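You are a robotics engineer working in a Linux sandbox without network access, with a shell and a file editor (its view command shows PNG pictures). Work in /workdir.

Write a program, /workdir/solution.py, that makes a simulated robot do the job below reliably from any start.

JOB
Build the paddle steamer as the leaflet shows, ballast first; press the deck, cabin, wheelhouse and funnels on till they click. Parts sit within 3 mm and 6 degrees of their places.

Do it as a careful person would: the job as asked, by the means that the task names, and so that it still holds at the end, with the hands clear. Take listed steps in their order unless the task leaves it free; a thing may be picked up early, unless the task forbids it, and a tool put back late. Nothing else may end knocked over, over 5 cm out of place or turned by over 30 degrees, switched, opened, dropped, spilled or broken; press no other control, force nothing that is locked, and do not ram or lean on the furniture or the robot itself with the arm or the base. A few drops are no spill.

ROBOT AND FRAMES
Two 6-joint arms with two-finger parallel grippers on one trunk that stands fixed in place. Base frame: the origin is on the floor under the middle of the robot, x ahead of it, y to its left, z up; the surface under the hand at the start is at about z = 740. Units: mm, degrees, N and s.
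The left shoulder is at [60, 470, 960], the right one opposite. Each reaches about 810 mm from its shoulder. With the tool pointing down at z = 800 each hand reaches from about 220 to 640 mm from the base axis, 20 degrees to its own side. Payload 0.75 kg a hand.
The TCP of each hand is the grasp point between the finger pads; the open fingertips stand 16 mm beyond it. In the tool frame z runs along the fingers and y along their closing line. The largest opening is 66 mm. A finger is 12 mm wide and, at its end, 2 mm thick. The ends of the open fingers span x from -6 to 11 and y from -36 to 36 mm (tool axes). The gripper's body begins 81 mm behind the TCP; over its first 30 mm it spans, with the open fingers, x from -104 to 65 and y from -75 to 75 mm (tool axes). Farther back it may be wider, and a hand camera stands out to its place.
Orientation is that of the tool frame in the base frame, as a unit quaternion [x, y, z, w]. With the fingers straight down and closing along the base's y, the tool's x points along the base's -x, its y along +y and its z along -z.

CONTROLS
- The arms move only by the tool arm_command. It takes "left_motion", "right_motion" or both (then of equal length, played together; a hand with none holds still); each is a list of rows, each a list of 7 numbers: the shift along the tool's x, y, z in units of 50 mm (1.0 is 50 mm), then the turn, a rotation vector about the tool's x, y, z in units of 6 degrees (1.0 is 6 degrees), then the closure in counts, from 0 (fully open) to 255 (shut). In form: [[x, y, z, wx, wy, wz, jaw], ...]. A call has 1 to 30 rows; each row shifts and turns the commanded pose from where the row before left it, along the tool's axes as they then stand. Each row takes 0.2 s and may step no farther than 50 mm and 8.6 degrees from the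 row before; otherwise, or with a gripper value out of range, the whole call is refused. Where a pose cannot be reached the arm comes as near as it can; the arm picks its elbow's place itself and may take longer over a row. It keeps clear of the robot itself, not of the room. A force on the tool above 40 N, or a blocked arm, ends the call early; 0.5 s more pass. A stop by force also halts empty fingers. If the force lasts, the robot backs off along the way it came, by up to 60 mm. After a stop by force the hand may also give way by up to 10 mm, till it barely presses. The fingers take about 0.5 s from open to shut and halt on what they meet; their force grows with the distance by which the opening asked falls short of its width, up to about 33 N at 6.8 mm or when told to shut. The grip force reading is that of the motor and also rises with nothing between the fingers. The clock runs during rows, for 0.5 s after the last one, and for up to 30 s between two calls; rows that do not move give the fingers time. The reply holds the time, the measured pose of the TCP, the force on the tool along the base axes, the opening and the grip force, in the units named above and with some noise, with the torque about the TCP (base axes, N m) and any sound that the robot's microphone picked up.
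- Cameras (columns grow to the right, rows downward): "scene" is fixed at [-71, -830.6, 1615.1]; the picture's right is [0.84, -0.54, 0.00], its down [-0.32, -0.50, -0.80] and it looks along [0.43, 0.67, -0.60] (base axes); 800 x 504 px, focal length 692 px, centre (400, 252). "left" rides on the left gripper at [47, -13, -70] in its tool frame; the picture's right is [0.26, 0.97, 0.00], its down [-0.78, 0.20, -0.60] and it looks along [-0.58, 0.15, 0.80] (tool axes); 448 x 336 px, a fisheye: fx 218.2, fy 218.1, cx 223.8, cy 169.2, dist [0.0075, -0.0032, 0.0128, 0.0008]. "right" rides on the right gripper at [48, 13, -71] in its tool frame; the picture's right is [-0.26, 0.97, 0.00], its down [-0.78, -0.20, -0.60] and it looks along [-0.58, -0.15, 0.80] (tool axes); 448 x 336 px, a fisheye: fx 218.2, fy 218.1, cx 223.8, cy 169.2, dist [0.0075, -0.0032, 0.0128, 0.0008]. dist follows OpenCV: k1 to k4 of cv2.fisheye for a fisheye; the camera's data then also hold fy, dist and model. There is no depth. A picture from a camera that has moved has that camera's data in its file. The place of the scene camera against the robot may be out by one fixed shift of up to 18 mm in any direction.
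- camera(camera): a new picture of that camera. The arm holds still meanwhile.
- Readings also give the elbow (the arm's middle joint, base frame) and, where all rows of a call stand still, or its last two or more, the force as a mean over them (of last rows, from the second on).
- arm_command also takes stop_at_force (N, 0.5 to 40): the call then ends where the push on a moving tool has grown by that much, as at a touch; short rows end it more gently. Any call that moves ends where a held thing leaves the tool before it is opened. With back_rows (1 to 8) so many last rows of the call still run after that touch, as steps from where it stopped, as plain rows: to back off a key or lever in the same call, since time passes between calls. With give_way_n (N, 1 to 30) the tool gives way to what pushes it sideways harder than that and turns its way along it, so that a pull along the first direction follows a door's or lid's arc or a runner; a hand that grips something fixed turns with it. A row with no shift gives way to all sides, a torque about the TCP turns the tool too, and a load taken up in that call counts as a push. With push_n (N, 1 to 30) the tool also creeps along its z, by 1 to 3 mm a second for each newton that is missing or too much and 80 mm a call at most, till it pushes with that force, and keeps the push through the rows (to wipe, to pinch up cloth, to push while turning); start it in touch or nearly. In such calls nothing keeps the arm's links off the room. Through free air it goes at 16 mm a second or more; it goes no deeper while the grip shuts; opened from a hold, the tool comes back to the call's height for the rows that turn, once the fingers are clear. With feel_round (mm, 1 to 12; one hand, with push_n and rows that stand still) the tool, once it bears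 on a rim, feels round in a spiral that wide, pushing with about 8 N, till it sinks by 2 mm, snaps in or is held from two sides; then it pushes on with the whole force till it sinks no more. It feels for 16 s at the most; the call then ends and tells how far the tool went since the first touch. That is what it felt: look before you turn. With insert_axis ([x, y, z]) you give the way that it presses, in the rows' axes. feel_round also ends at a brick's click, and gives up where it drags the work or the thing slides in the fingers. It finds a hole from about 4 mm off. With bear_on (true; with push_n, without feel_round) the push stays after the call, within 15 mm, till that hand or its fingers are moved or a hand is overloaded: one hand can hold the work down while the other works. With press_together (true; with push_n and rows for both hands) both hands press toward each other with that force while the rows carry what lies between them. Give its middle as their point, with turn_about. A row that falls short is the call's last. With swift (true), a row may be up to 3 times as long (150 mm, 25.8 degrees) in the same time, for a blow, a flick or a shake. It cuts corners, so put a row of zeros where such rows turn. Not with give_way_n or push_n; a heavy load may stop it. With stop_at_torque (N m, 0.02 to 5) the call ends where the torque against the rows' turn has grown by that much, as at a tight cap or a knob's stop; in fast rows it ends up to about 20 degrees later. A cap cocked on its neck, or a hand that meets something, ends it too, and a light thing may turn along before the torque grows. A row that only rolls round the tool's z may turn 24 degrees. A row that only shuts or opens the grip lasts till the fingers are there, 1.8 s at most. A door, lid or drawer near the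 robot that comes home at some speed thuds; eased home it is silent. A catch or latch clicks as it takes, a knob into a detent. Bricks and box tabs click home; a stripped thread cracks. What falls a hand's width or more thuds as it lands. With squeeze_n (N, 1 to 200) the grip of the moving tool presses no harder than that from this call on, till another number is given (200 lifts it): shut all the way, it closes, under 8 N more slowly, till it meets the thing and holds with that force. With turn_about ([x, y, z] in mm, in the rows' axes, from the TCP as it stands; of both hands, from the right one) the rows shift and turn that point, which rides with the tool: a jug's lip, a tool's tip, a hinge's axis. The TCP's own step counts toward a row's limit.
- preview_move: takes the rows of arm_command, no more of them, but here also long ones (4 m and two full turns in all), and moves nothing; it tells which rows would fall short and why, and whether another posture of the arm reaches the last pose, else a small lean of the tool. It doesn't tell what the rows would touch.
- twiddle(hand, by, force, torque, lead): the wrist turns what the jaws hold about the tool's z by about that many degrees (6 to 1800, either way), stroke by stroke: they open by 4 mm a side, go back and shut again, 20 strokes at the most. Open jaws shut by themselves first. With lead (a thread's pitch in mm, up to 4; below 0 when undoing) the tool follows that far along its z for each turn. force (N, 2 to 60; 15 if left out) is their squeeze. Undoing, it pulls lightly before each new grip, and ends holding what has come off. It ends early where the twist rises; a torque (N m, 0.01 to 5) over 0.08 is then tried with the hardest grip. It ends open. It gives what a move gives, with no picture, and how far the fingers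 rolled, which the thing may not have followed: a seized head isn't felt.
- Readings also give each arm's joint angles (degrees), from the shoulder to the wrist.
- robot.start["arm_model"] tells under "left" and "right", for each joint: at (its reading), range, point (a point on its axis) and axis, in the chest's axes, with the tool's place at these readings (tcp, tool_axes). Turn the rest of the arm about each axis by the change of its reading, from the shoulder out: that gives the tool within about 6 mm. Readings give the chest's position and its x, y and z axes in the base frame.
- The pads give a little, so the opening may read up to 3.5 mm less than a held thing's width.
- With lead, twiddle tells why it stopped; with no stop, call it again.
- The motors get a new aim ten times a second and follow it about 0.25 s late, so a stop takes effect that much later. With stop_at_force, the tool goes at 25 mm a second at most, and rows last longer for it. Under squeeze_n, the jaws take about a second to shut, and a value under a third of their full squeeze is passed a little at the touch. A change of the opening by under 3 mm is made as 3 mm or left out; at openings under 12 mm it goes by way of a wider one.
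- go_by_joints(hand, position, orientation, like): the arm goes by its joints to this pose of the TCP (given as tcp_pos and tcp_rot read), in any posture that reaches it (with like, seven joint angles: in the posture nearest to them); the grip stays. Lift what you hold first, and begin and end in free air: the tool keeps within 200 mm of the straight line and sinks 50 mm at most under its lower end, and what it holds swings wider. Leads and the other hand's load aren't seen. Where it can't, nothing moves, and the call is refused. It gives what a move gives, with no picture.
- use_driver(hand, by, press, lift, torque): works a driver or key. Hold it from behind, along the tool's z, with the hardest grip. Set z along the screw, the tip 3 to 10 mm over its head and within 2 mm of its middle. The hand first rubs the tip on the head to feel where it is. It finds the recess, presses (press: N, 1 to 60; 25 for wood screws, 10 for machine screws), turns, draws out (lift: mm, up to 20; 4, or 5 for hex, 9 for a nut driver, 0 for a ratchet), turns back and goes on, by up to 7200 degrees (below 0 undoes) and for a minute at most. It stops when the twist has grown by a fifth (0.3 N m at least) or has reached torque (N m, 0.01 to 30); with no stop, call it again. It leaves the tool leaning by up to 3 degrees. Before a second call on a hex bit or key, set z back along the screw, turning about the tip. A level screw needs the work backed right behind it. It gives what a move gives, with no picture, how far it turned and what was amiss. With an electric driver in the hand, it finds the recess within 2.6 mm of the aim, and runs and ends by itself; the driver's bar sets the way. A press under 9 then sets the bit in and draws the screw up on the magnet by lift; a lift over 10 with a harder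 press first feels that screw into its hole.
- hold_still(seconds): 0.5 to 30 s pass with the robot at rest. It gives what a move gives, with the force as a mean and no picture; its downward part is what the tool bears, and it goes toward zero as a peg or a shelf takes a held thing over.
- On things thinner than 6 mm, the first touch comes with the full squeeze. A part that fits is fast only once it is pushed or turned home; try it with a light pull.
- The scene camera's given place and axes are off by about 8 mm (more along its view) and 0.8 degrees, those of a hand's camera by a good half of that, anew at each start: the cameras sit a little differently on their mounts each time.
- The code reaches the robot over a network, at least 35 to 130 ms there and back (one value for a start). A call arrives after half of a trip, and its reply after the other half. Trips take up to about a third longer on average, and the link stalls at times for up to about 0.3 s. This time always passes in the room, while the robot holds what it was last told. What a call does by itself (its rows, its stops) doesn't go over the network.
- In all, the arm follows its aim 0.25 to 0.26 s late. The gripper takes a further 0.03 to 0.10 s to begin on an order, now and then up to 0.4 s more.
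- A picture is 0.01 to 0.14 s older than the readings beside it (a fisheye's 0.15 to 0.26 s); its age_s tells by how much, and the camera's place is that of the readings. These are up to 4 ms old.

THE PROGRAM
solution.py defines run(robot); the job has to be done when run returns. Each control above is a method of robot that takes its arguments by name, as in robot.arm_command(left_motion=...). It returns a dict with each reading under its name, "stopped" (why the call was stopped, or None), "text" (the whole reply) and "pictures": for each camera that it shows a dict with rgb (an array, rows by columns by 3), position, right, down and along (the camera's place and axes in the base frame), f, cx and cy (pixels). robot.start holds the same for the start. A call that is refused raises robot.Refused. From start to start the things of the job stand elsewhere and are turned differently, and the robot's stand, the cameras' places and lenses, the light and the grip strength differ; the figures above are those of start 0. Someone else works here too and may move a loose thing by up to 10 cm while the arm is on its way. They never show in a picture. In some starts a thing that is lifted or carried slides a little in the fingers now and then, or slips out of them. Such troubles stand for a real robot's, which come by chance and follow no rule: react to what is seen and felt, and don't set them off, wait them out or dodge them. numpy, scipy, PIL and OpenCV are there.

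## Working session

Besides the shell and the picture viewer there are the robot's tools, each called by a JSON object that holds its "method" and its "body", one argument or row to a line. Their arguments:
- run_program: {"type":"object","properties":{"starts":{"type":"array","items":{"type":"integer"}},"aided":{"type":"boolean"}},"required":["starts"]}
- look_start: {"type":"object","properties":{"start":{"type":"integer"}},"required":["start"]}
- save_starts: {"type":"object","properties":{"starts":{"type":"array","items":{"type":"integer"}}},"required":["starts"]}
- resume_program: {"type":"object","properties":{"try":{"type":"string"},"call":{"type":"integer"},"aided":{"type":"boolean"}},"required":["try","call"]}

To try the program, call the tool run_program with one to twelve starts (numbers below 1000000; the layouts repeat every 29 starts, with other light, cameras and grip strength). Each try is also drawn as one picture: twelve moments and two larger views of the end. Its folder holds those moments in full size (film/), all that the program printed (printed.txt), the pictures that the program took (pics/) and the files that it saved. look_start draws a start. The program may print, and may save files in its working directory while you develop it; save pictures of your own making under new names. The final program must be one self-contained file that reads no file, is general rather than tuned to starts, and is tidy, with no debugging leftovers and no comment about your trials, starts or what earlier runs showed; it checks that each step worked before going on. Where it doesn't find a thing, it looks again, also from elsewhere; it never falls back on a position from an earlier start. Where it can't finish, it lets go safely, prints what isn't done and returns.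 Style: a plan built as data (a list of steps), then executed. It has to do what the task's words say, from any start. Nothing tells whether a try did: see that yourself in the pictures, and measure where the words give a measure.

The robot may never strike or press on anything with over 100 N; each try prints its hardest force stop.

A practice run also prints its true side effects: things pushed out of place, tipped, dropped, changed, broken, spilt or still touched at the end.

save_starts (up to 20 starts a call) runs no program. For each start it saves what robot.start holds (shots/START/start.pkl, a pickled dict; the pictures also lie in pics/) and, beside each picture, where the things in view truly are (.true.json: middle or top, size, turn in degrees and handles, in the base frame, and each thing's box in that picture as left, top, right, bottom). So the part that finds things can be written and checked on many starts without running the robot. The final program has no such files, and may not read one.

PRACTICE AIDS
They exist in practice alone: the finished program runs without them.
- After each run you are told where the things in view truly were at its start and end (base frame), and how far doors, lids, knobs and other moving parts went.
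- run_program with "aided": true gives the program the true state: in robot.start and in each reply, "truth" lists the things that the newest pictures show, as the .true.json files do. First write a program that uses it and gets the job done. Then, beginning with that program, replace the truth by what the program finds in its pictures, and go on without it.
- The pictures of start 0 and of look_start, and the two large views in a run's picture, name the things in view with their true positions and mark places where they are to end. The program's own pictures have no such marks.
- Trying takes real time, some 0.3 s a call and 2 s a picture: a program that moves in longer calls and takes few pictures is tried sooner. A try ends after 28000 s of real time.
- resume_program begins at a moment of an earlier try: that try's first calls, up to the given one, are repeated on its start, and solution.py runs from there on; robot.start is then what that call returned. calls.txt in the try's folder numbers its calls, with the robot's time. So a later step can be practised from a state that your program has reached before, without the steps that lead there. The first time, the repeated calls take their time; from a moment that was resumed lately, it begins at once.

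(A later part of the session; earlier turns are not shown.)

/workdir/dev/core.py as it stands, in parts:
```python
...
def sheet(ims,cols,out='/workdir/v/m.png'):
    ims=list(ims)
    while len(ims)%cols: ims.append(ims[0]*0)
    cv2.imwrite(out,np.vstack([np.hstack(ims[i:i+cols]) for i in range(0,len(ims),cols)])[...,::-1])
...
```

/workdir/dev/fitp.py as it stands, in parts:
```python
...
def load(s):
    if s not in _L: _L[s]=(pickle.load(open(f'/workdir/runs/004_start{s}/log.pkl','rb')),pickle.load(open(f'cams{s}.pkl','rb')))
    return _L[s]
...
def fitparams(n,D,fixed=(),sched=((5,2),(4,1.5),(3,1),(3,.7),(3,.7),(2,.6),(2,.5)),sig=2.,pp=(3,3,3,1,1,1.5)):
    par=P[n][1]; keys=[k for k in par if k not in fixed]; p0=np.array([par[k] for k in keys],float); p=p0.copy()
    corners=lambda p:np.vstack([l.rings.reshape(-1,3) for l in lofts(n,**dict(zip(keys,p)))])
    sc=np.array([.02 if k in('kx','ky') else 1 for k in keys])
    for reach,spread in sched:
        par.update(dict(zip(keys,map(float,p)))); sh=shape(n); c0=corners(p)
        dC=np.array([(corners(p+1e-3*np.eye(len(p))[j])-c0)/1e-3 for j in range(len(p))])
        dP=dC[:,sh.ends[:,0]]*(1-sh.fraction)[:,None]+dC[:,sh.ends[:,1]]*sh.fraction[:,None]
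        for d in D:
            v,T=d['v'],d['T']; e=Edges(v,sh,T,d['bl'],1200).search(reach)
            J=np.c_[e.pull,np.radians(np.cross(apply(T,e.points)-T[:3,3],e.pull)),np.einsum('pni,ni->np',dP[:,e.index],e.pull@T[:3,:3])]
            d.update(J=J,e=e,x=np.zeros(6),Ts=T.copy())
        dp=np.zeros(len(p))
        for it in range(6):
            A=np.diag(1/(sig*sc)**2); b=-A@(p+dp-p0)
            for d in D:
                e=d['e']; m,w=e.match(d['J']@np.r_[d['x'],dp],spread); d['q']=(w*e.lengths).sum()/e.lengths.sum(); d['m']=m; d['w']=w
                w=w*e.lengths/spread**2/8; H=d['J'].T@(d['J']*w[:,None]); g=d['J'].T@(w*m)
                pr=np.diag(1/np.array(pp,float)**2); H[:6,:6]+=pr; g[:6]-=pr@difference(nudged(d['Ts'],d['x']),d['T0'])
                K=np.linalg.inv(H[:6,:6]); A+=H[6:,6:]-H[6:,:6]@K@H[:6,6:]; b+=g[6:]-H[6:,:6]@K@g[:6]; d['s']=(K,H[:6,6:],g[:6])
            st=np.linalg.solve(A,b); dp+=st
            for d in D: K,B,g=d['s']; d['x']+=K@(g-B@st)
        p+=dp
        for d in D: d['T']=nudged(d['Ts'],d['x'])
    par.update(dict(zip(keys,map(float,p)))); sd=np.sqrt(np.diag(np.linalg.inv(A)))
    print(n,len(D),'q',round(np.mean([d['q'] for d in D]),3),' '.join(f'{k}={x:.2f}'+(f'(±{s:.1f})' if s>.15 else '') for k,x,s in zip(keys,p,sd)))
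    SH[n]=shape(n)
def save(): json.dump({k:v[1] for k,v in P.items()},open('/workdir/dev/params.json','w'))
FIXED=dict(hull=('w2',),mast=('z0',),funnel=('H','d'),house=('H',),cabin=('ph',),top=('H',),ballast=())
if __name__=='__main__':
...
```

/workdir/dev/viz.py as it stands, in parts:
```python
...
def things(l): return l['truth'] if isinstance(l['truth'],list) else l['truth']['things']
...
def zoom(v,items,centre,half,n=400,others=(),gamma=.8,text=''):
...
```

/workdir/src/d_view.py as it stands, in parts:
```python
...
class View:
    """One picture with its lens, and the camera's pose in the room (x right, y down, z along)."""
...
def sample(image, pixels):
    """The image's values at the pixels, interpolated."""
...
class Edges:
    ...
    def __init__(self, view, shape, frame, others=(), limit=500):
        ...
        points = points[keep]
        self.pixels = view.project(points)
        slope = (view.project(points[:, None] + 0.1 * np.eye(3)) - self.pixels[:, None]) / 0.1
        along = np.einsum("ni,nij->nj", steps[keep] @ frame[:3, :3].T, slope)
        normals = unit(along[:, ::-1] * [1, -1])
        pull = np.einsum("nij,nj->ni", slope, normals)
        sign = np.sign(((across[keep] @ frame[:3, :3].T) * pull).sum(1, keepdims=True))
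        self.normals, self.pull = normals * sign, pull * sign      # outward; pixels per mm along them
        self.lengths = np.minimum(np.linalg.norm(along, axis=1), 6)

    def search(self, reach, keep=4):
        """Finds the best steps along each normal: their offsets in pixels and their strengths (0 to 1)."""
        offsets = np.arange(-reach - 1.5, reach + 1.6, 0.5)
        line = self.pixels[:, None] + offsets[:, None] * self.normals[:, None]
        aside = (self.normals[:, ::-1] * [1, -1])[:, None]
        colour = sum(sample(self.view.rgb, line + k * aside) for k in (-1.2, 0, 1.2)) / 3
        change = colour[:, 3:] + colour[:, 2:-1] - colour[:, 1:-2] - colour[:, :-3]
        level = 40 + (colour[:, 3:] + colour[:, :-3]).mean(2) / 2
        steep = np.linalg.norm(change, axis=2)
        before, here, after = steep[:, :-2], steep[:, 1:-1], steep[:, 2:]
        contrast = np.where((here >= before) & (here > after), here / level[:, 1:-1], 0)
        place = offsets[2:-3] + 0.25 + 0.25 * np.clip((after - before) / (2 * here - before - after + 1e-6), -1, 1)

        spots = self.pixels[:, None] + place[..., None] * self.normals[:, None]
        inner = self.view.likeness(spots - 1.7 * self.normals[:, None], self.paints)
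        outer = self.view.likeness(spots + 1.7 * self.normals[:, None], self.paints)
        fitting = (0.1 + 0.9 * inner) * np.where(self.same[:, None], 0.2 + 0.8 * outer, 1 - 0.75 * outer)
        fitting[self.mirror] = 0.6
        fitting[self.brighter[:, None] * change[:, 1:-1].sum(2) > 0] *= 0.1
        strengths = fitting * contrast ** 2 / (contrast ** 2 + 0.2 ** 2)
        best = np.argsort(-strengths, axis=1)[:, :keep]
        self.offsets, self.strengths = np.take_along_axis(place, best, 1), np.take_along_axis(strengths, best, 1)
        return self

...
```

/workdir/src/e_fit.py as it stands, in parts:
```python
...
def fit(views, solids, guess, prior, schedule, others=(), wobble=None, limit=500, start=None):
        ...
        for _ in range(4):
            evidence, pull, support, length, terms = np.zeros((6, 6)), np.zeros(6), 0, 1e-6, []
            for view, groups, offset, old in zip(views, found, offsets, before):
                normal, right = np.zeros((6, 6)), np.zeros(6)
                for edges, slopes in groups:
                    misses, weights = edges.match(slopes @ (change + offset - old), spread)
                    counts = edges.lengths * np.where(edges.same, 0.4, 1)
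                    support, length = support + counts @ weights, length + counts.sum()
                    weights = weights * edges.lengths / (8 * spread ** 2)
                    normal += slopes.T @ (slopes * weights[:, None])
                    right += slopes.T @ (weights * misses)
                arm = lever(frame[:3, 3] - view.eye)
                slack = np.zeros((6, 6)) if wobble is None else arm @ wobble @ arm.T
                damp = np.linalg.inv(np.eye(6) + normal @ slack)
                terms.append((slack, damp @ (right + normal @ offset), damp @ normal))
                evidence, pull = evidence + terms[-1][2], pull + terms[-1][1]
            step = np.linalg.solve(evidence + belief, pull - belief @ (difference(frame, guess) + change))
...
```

View /workdir/v/m.png

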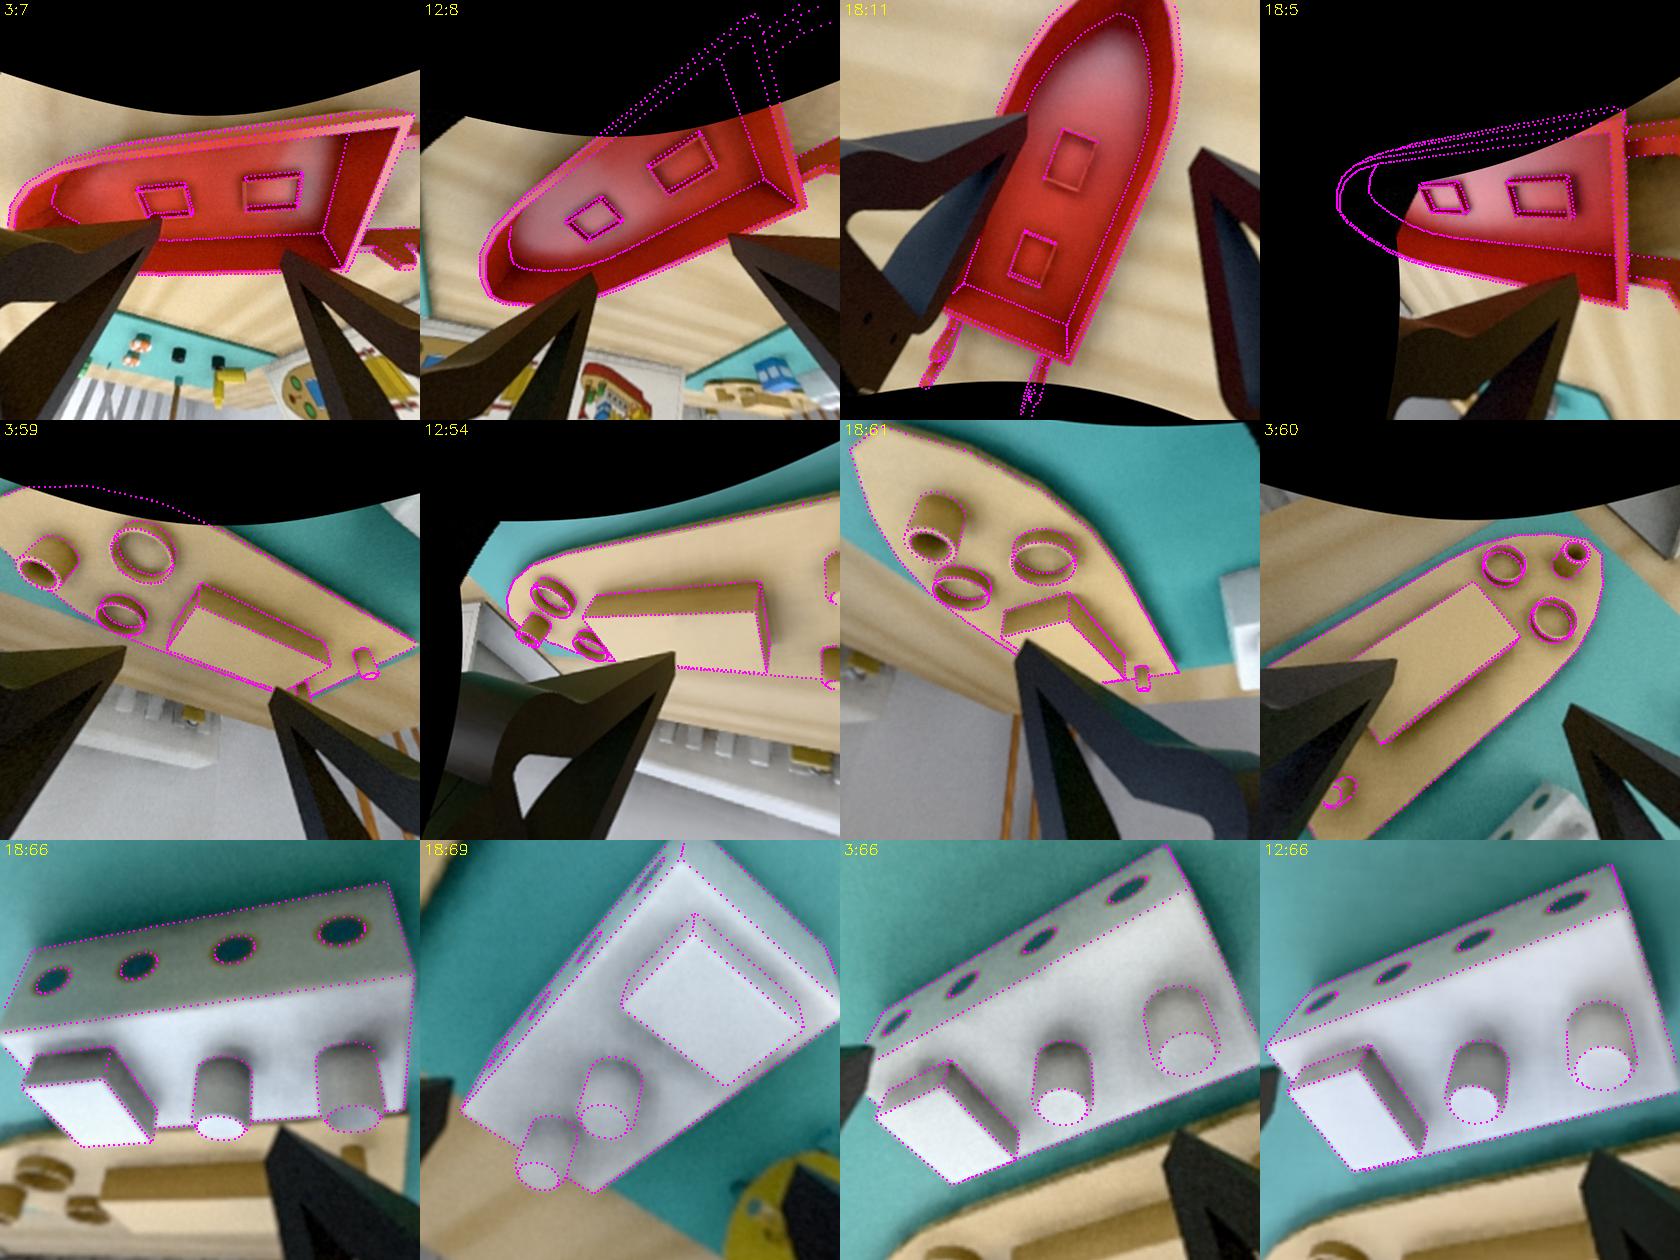

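```bash
cd /workdir; python3 - <<'EOF'
s=open('src/d_view.py').read()
s=s.replace('''        self.lengths = np.minimum(np.linalg.norm(along, axis=1), 6)
''','''        self.lengths = np.minimum(np.linalg.norm(along, axis=1), 6)

        # Edges that run close together blur into one, and tell less.
        a, b = cKDTree(self.pixels).query_pairs(5, output_type="ndarray").T
        apart = abs(((self.pixels[a] - self.pixels[b]) * (self.normals[a] + self.normals[b]) / 2).sum(1))
        facing = (self.normals[a] * self.normals[b]).sum(1)
        apart = np.where(facing < -0.9, abs(((self.pixels[a] - self.pixels[b]) * self.normals[a]).sum(1)), apart)
        rivals = (facing < -0.9) | ((facing > 0.9) & (apart > 0.5))
        room = np.full(len(points), 5.0)
        np.minimum.at(room, np.r_[a[rivals], b[rivals]], np.tile(apart[rivals], 2))
        self.clarity = np.clip((room - 2) / 3, 0.12, 1)
''')
s=s.replace('''        colour = sum(sample(self.view.rgb, line + k * aside) for k in (-1.2, 0, 1.2)) / 3
        change = colour[:, 3:] + colour[:, 2:-1] - colour[:, 1:-2] - colour[:, :-3]
        level = 40 + (colour[:, 3:] + colour[:, :-3]).mean(2) / 2
''','''        colour = sum(sample(self.view.rgb, line + k * aside) for k in (-1.2, 0, 1.2)) / 3
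        GAMMA = float(os.environ.get('GAMMA', 1))
        colour = (colour / 255) ** GAMMA
        change = colour[:, 3:] + colour[:, 2:-1] - colour[:, 1:-2] - colour[:, :-3]
        mid = ((colour[:, 3:] + colour[:, :-3]).mean(2) / 2) ** (1 / GAMMA)
        level = (40 / 255 + mid) * GAMMA * (mid + .02) ** (GAMMA - 1)
''')
open('src/d_view.py','w').write(s)
s=open('src/e_fit.py').read()
s=s.replace("weights = weights * edges.lengths / (8","weights = weights * edges.lengths * edges.clarity / (8")
open('src/e_fit.py','w').write(s)
s=open('dev/fitp.py').read()
s=s.replace("w=w*e.lengths/spread**2/8","w=w*e.lengths*e.clarity/spread**2/8").replace("FIXED=dict(hull=('w2',)","FIXED=dict(deck=('t','ri','mi'),hull=('w2','fw','fl','fb','dx')")
open('dev/fitp.py','w').write(s)
EOF
cd dev; export OMP_NUM_THREADS=1 OPENBLAS_NUM_THREADS=1; for g in 1 2.2; do cp params0.json params.json; echo gamma $g; GAMMA=$g python3 fitp.py hull deck cabin house funnel top barrel; done
```

```text
gamma 1
hull 36 q 0.465 y0=7.09 x1=90.28(±0.2) y1=23.50(±0.2) x2=69.61(±0.3) y2=35.89 x3=46.04(±0.3) y3=43.34 x4=19.09(±0.4) kx=0.95 ky=0.85 zk=21.17(±0.5) H=34.11 w=3.54 F=2.13 bx0=-62.65 bx1=10.29 fh=9.06 ax=-141.08 s0=3.80 s1=7.11 sz=34.92(±0.4) sb=27.02 ka=-127.14 kb=-121.18 kz=27.07 ay=33.06 at=5.65 ab=12.99(±0.2)
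deck 31 q 0.489 y0=7.06(±0.2) x1=89.91(±0.5) y1=23.67(±0.4) x2=69.11(±0.5) y2=35.94(±0.2) x3=45.31(±0.6) y3=43.50 x4=18.60(±0.8) bl=80.33 bw=38.45 bh=16.02 bx=-23.81 pr=4.32 pc=14.42(±0.4) pt=2.97 ph=16.48 px=-88.18 py=24.04 ro=12.61 rh=6.69 rx=44.01 ry=22.12 mo=8.03 mh=15.73 mx=78.10
cabin 10 q 0.482 w=45.52 h=29.23 bl=20.28 bw=28.33 bh=38.46 bx=28.30 x0=-31.23 x1=-4.01 pr=6.37 pc=42.18(±0.3) pt=5.15 hr=4.49 hd=22.14 hz=13.81
house 9 q 0.426 l=27.39(±0.2) w=35.51(±0.2) h=29.97 a=19.95(±0.4) b=12.32(±0.3) c=10.62(±0.2) z=15.56 y=9.18
funnel 27 q 0.46 ri=7.32(±0.4) h=35.62 sr=6.67 sc=43.44(±0.3) st=5.26
top 22 q 0.444 ri=8.48
barrel 17 q 0.491 r0=8.95 r1=10.18 a=3.15 b=2.21
gamma 2.2
hull 36 q 0.449 y0=7.08 x1=90.29(±0.2) y1=23.47(±0.2) x2=69.64(±0.3) y2=35.88 x3=45.88(±0.3) y3=43.39 x4=19.12(±0.4) kx=0.96 ky=0.84 zk=21.81(±0.5) H=34.06 w=3.49 F=1.83 bx0=-62.69 bx1=9.98 fh=9.02 ax=-140.96 s0=3.60 s1=7.08 sz=35.01(±0.4) sb=27.00 ka=-127.05 kb=-121.01 kz=27.09 ay=33.01 at=5.77 ab=12.86(±0.2)
deck 31 q 0.475 y0=7.25(±0.2) x1=90.18(±0.5) y1=23.58(±0.4) x2=69.44(±0.5) y2=35.84(±0.2) x3=45.63(±0.6) y3=43.43 x4=18.54(±0.8) bl=80.41 bw=38.36 bh=16.21 bx=-23.67 pr=4.42 pc=14.01(±0.5) pt=2.91 ph=16.62 px=-88.33 py=24.13 ro=12.68 rh=6.97 rx=44.24 ry=22.14 mo=8.05 mh=15.74 mx=78.36
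cabin 10 q 0.446 w=45.33 h=29.17 bl=20.14 bw=28.30 bh=38.57 bx=28.34 x0=-31.40 x1=-4.13 pr=6.45 pc=42.00(±0.3) pt=5.06 hr=5.23 hd=22.59 hz=13.59
house 7 q 0.41 l=27.71(±0.2) w=35.49(±0.2) h=29.96 a=19.79(±0.5) b=12.27(±0.5) c=10.25(±0.3) z=15.65(±0.2) y=9.16(±0.2)
funnel 25 q 0.459 ri=7.62(±0.4) h=35.62 sr=6.52 sc=43.78(±0.3) st=5.18
top 21 q 0.385 ri=8.53
barrel 16 q 0.464 r0=8.96 r1=10.17 a=2.89 b=2.65
```

```bash
cd /workdir; python3 - <<'EOF'
s=open('src/d_view.py').read()
s=s.replace('''        GAMMA = float(os.environ.get('GAMMA', 1))
        colour = (colour / 255) ** GAMMA
''','').replace('''        mid = ((colour[:, 3:] + colour[:, :-3]).mean(2) / 2) ** (1 / GAMMA)
        level = (40 / 255 + mid) * GAMMA * (mid + .02) ** (GAMMA - 1)
''','''        level = 40 + (colour[:, 3:] + colour[:, :-3]).mean(2) / 2
''')
open('src/d_view.py','w').write(s)
s=open('dev/fitp.py').read()
s=s.replace("house=('H',)","house=('H','h')")
open('dev/fitp.py','w').write(s)
EOF
cd dev; export OMP_NUM_THREADS=1 OPENBLAS_NUM_THREADS=1; cp params0.json params.json; python3 fitp.py hull deck cabin top barrel >/dev/null; python3 fitp.py house funnel wheel ballast; cp ../v/m.png ../v/m1.png; python3 fitp.py buoy mast pennant top
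```

```text
house 9 q 0.391 l=27.39(±0.2) w=35.50(±0.2) a=19.89(±0.4) b=12.36(±0.3) c=10.65(±0.2) z=15.57 y=9.18
funnel 27 q 0.461 ri=7.35(±0.4) h=35.62 sr=6.67 sc=43.44(±0.3) st=5.26
wheel 10 q 0.443 ar=2.66 al=39.44(±0.2) hr=5.76(±0.2) hl=28.68(±0.2) w=25.27 wi=22.05 po=25.57 pi=5.57(±0.2) pt=1.96
ballast 8 q 0.377 w=19.81 H=20.54(±0.2)
buoy 26 q 0.485 r=4.63 rz=4.85 ph=-0.08(±0.3)
mast 8 q 0.431 z1=70.30(±0.2) r=2.86 zc=94.55(±0.6) rt=1.85(±0.3)
pennant 7 q 0.527 ri=4.16 H=21.49(±0.3) z0=3.10(±0.4) z1=19.87(±0.5) zt=12.83(±0.7) L=29.28(±0.4) t=1.05
top 22 q 0.444 ri=8.49
```

View /workdir/v/m1.png

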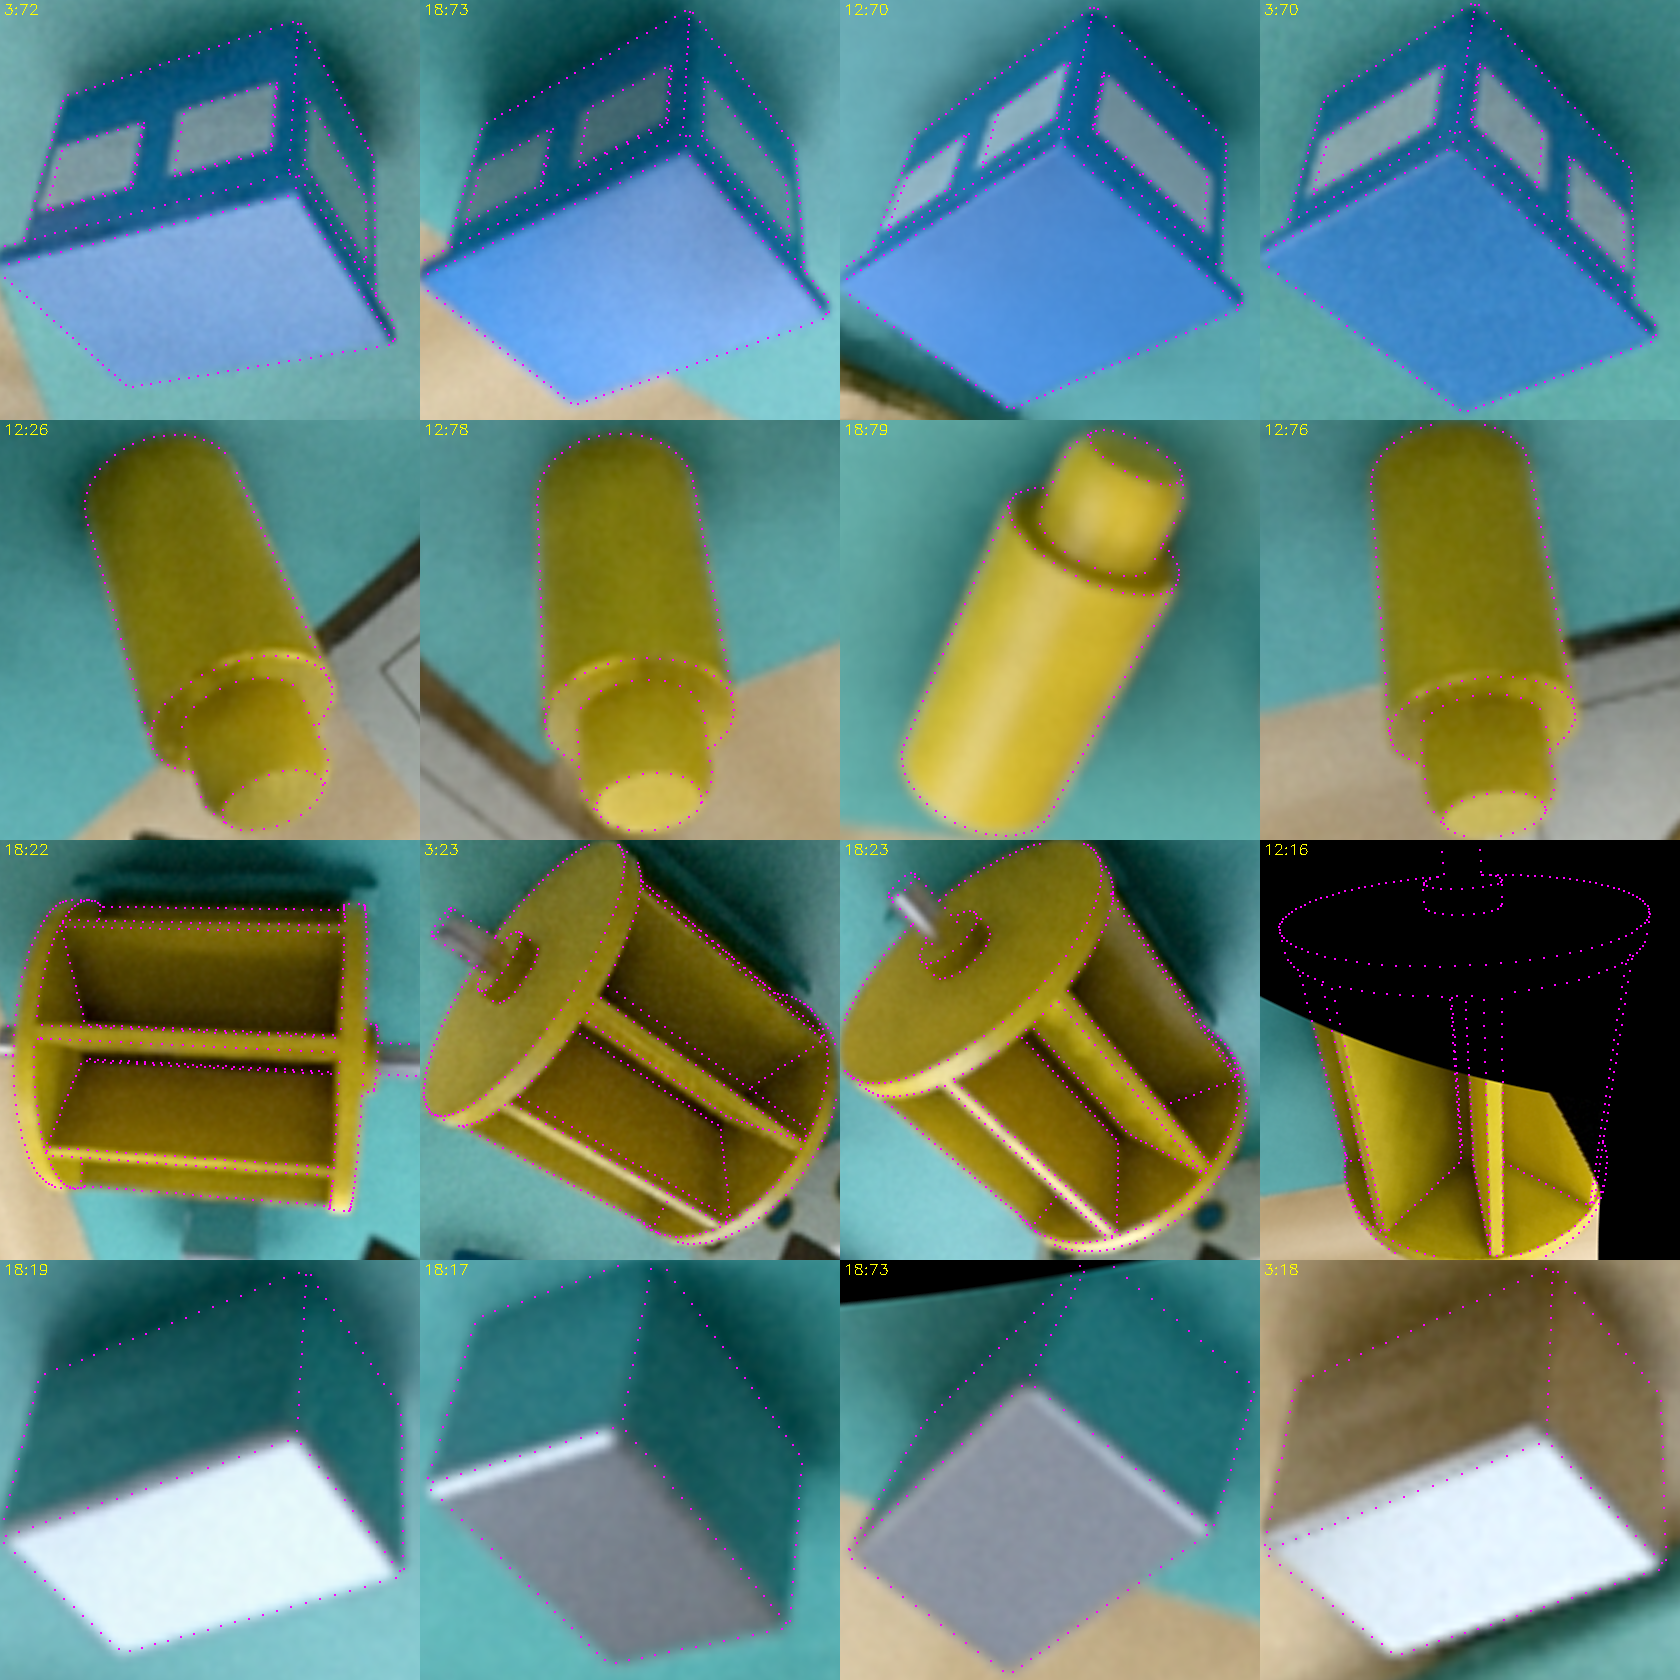

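View /workdir/v/m.png

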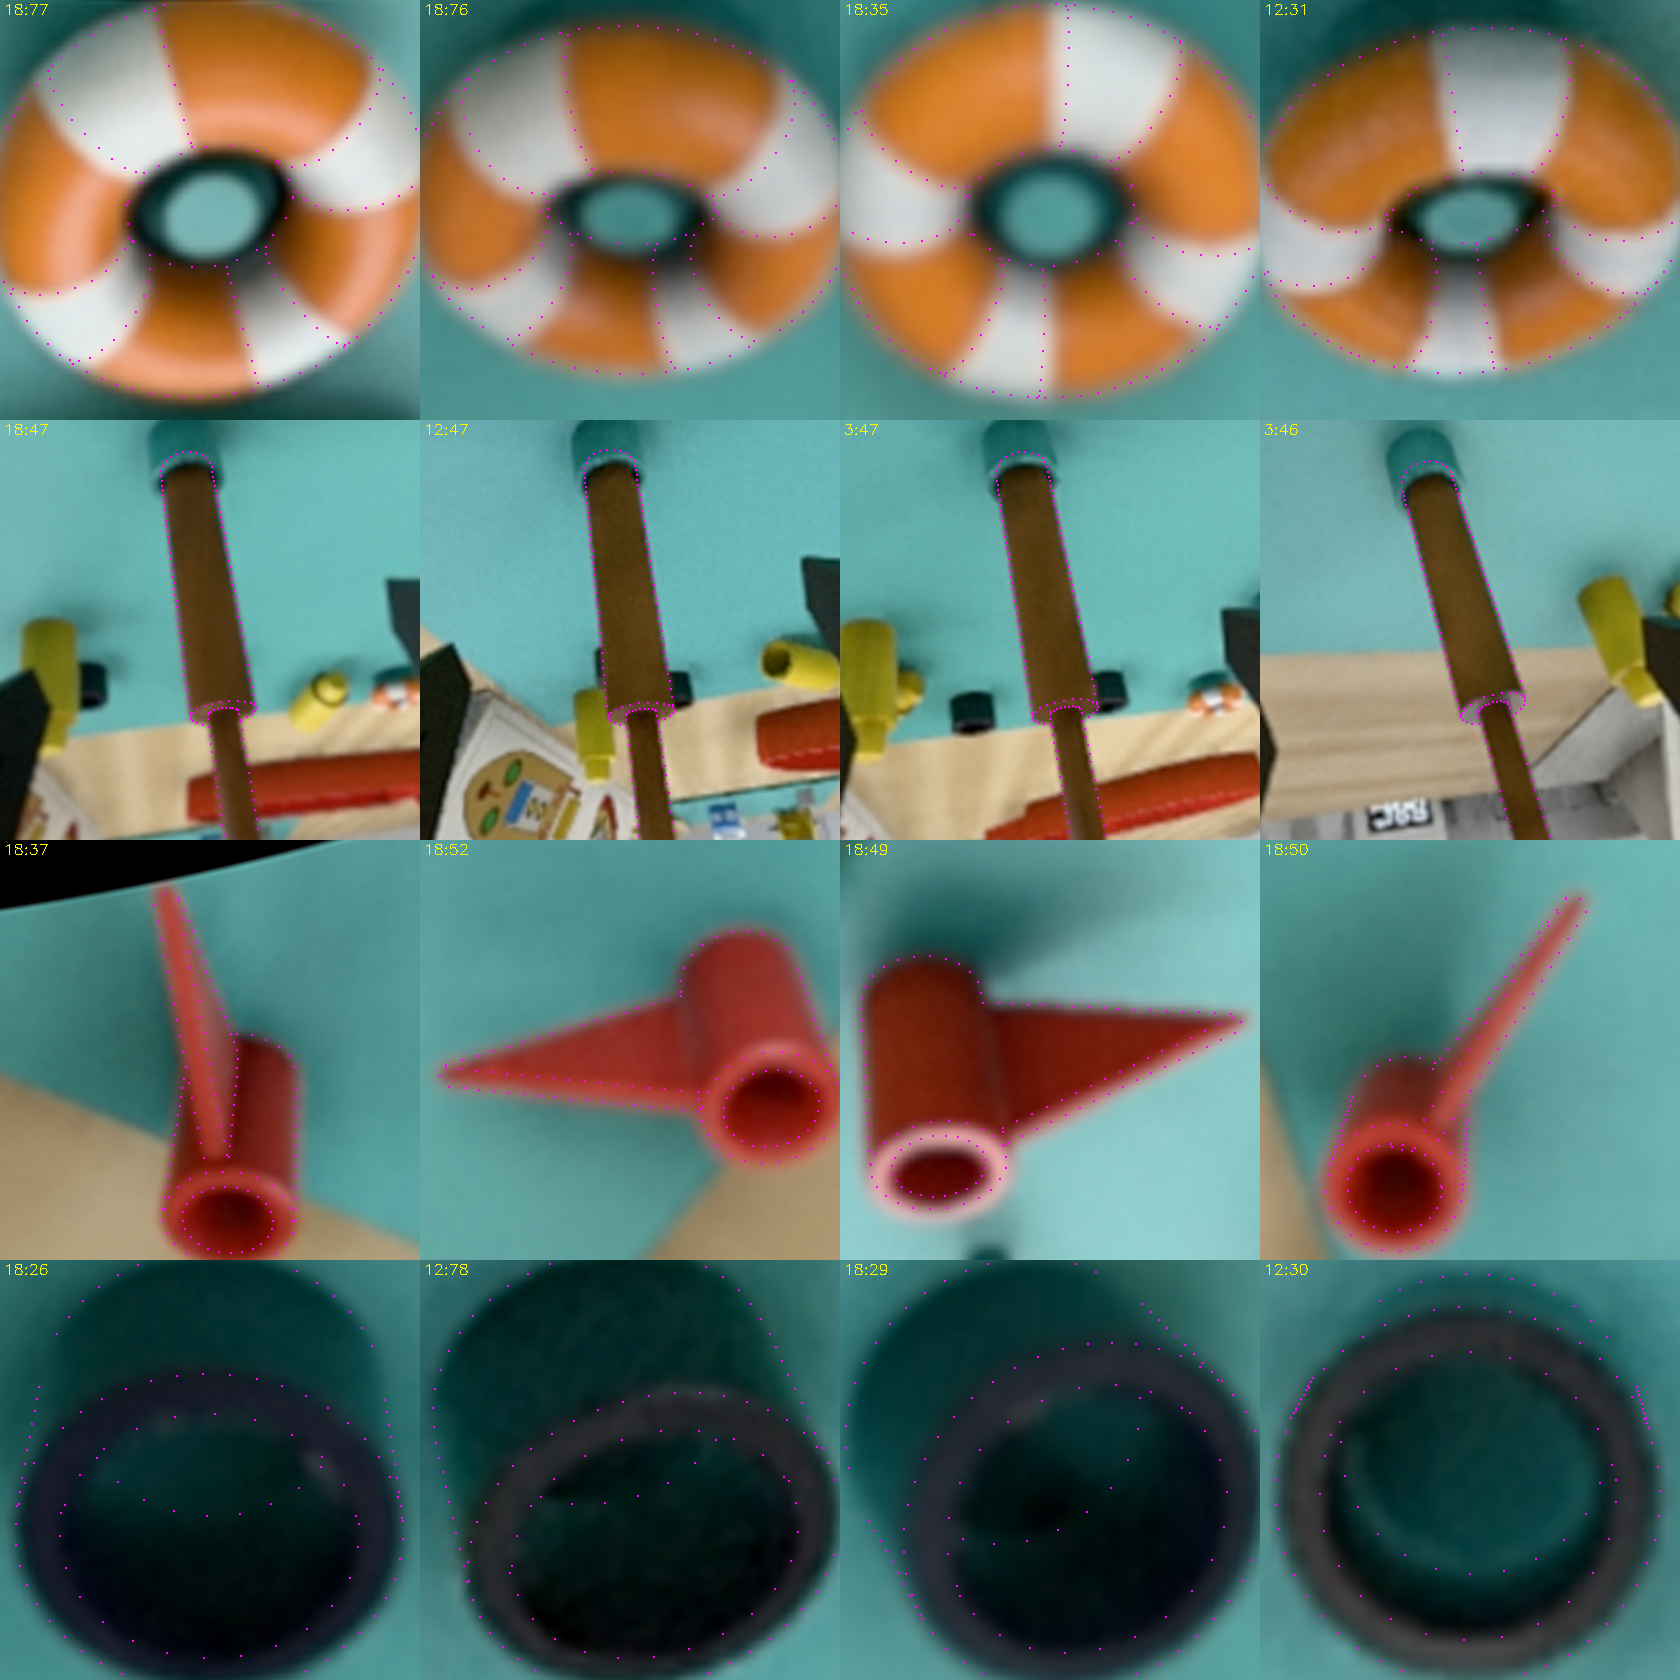

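```bash
cd /workdir/dev; export OMP_NUM_THREADS=1 OPENBLAS_NUM_THREADS=1; python3 - <<'EOF'
from fitp import *
L,C=load(12); ims=[]
print([ (t['centre'],t['yaw'],t['tilt'],t['size']) for t in things(L[16]) if 'ballast' in t['name']])
for i in range(16,21):
    v=View(L[i]['pic'],C[i][0]); ims.append(zoom(v,[],(494,423,750),26,340,text=f'12:{i}'))
for s in (18,3):
  L,C=load(s)
  for i in range(16,21):
    v=View(L[i]['pic'],C[i][0]); c=min([t['centre'] for t in things(L[i]) if 'ballast' in t['name']],key=lambda c:np.linalg.norm(c-v.eye)); ims.append(zoom(v,[],c,26,340,text=f'{s}:{i}'))
sheet(ims,5)
EOF
```

```text
[([494.0, 423.0, 750.0], 156.0, 90, [30.0, 20.0, 21.0]), ([510.0, 170.0, 758.0], -90.0, 0, [30.0, 20.0, 21.0])]
```

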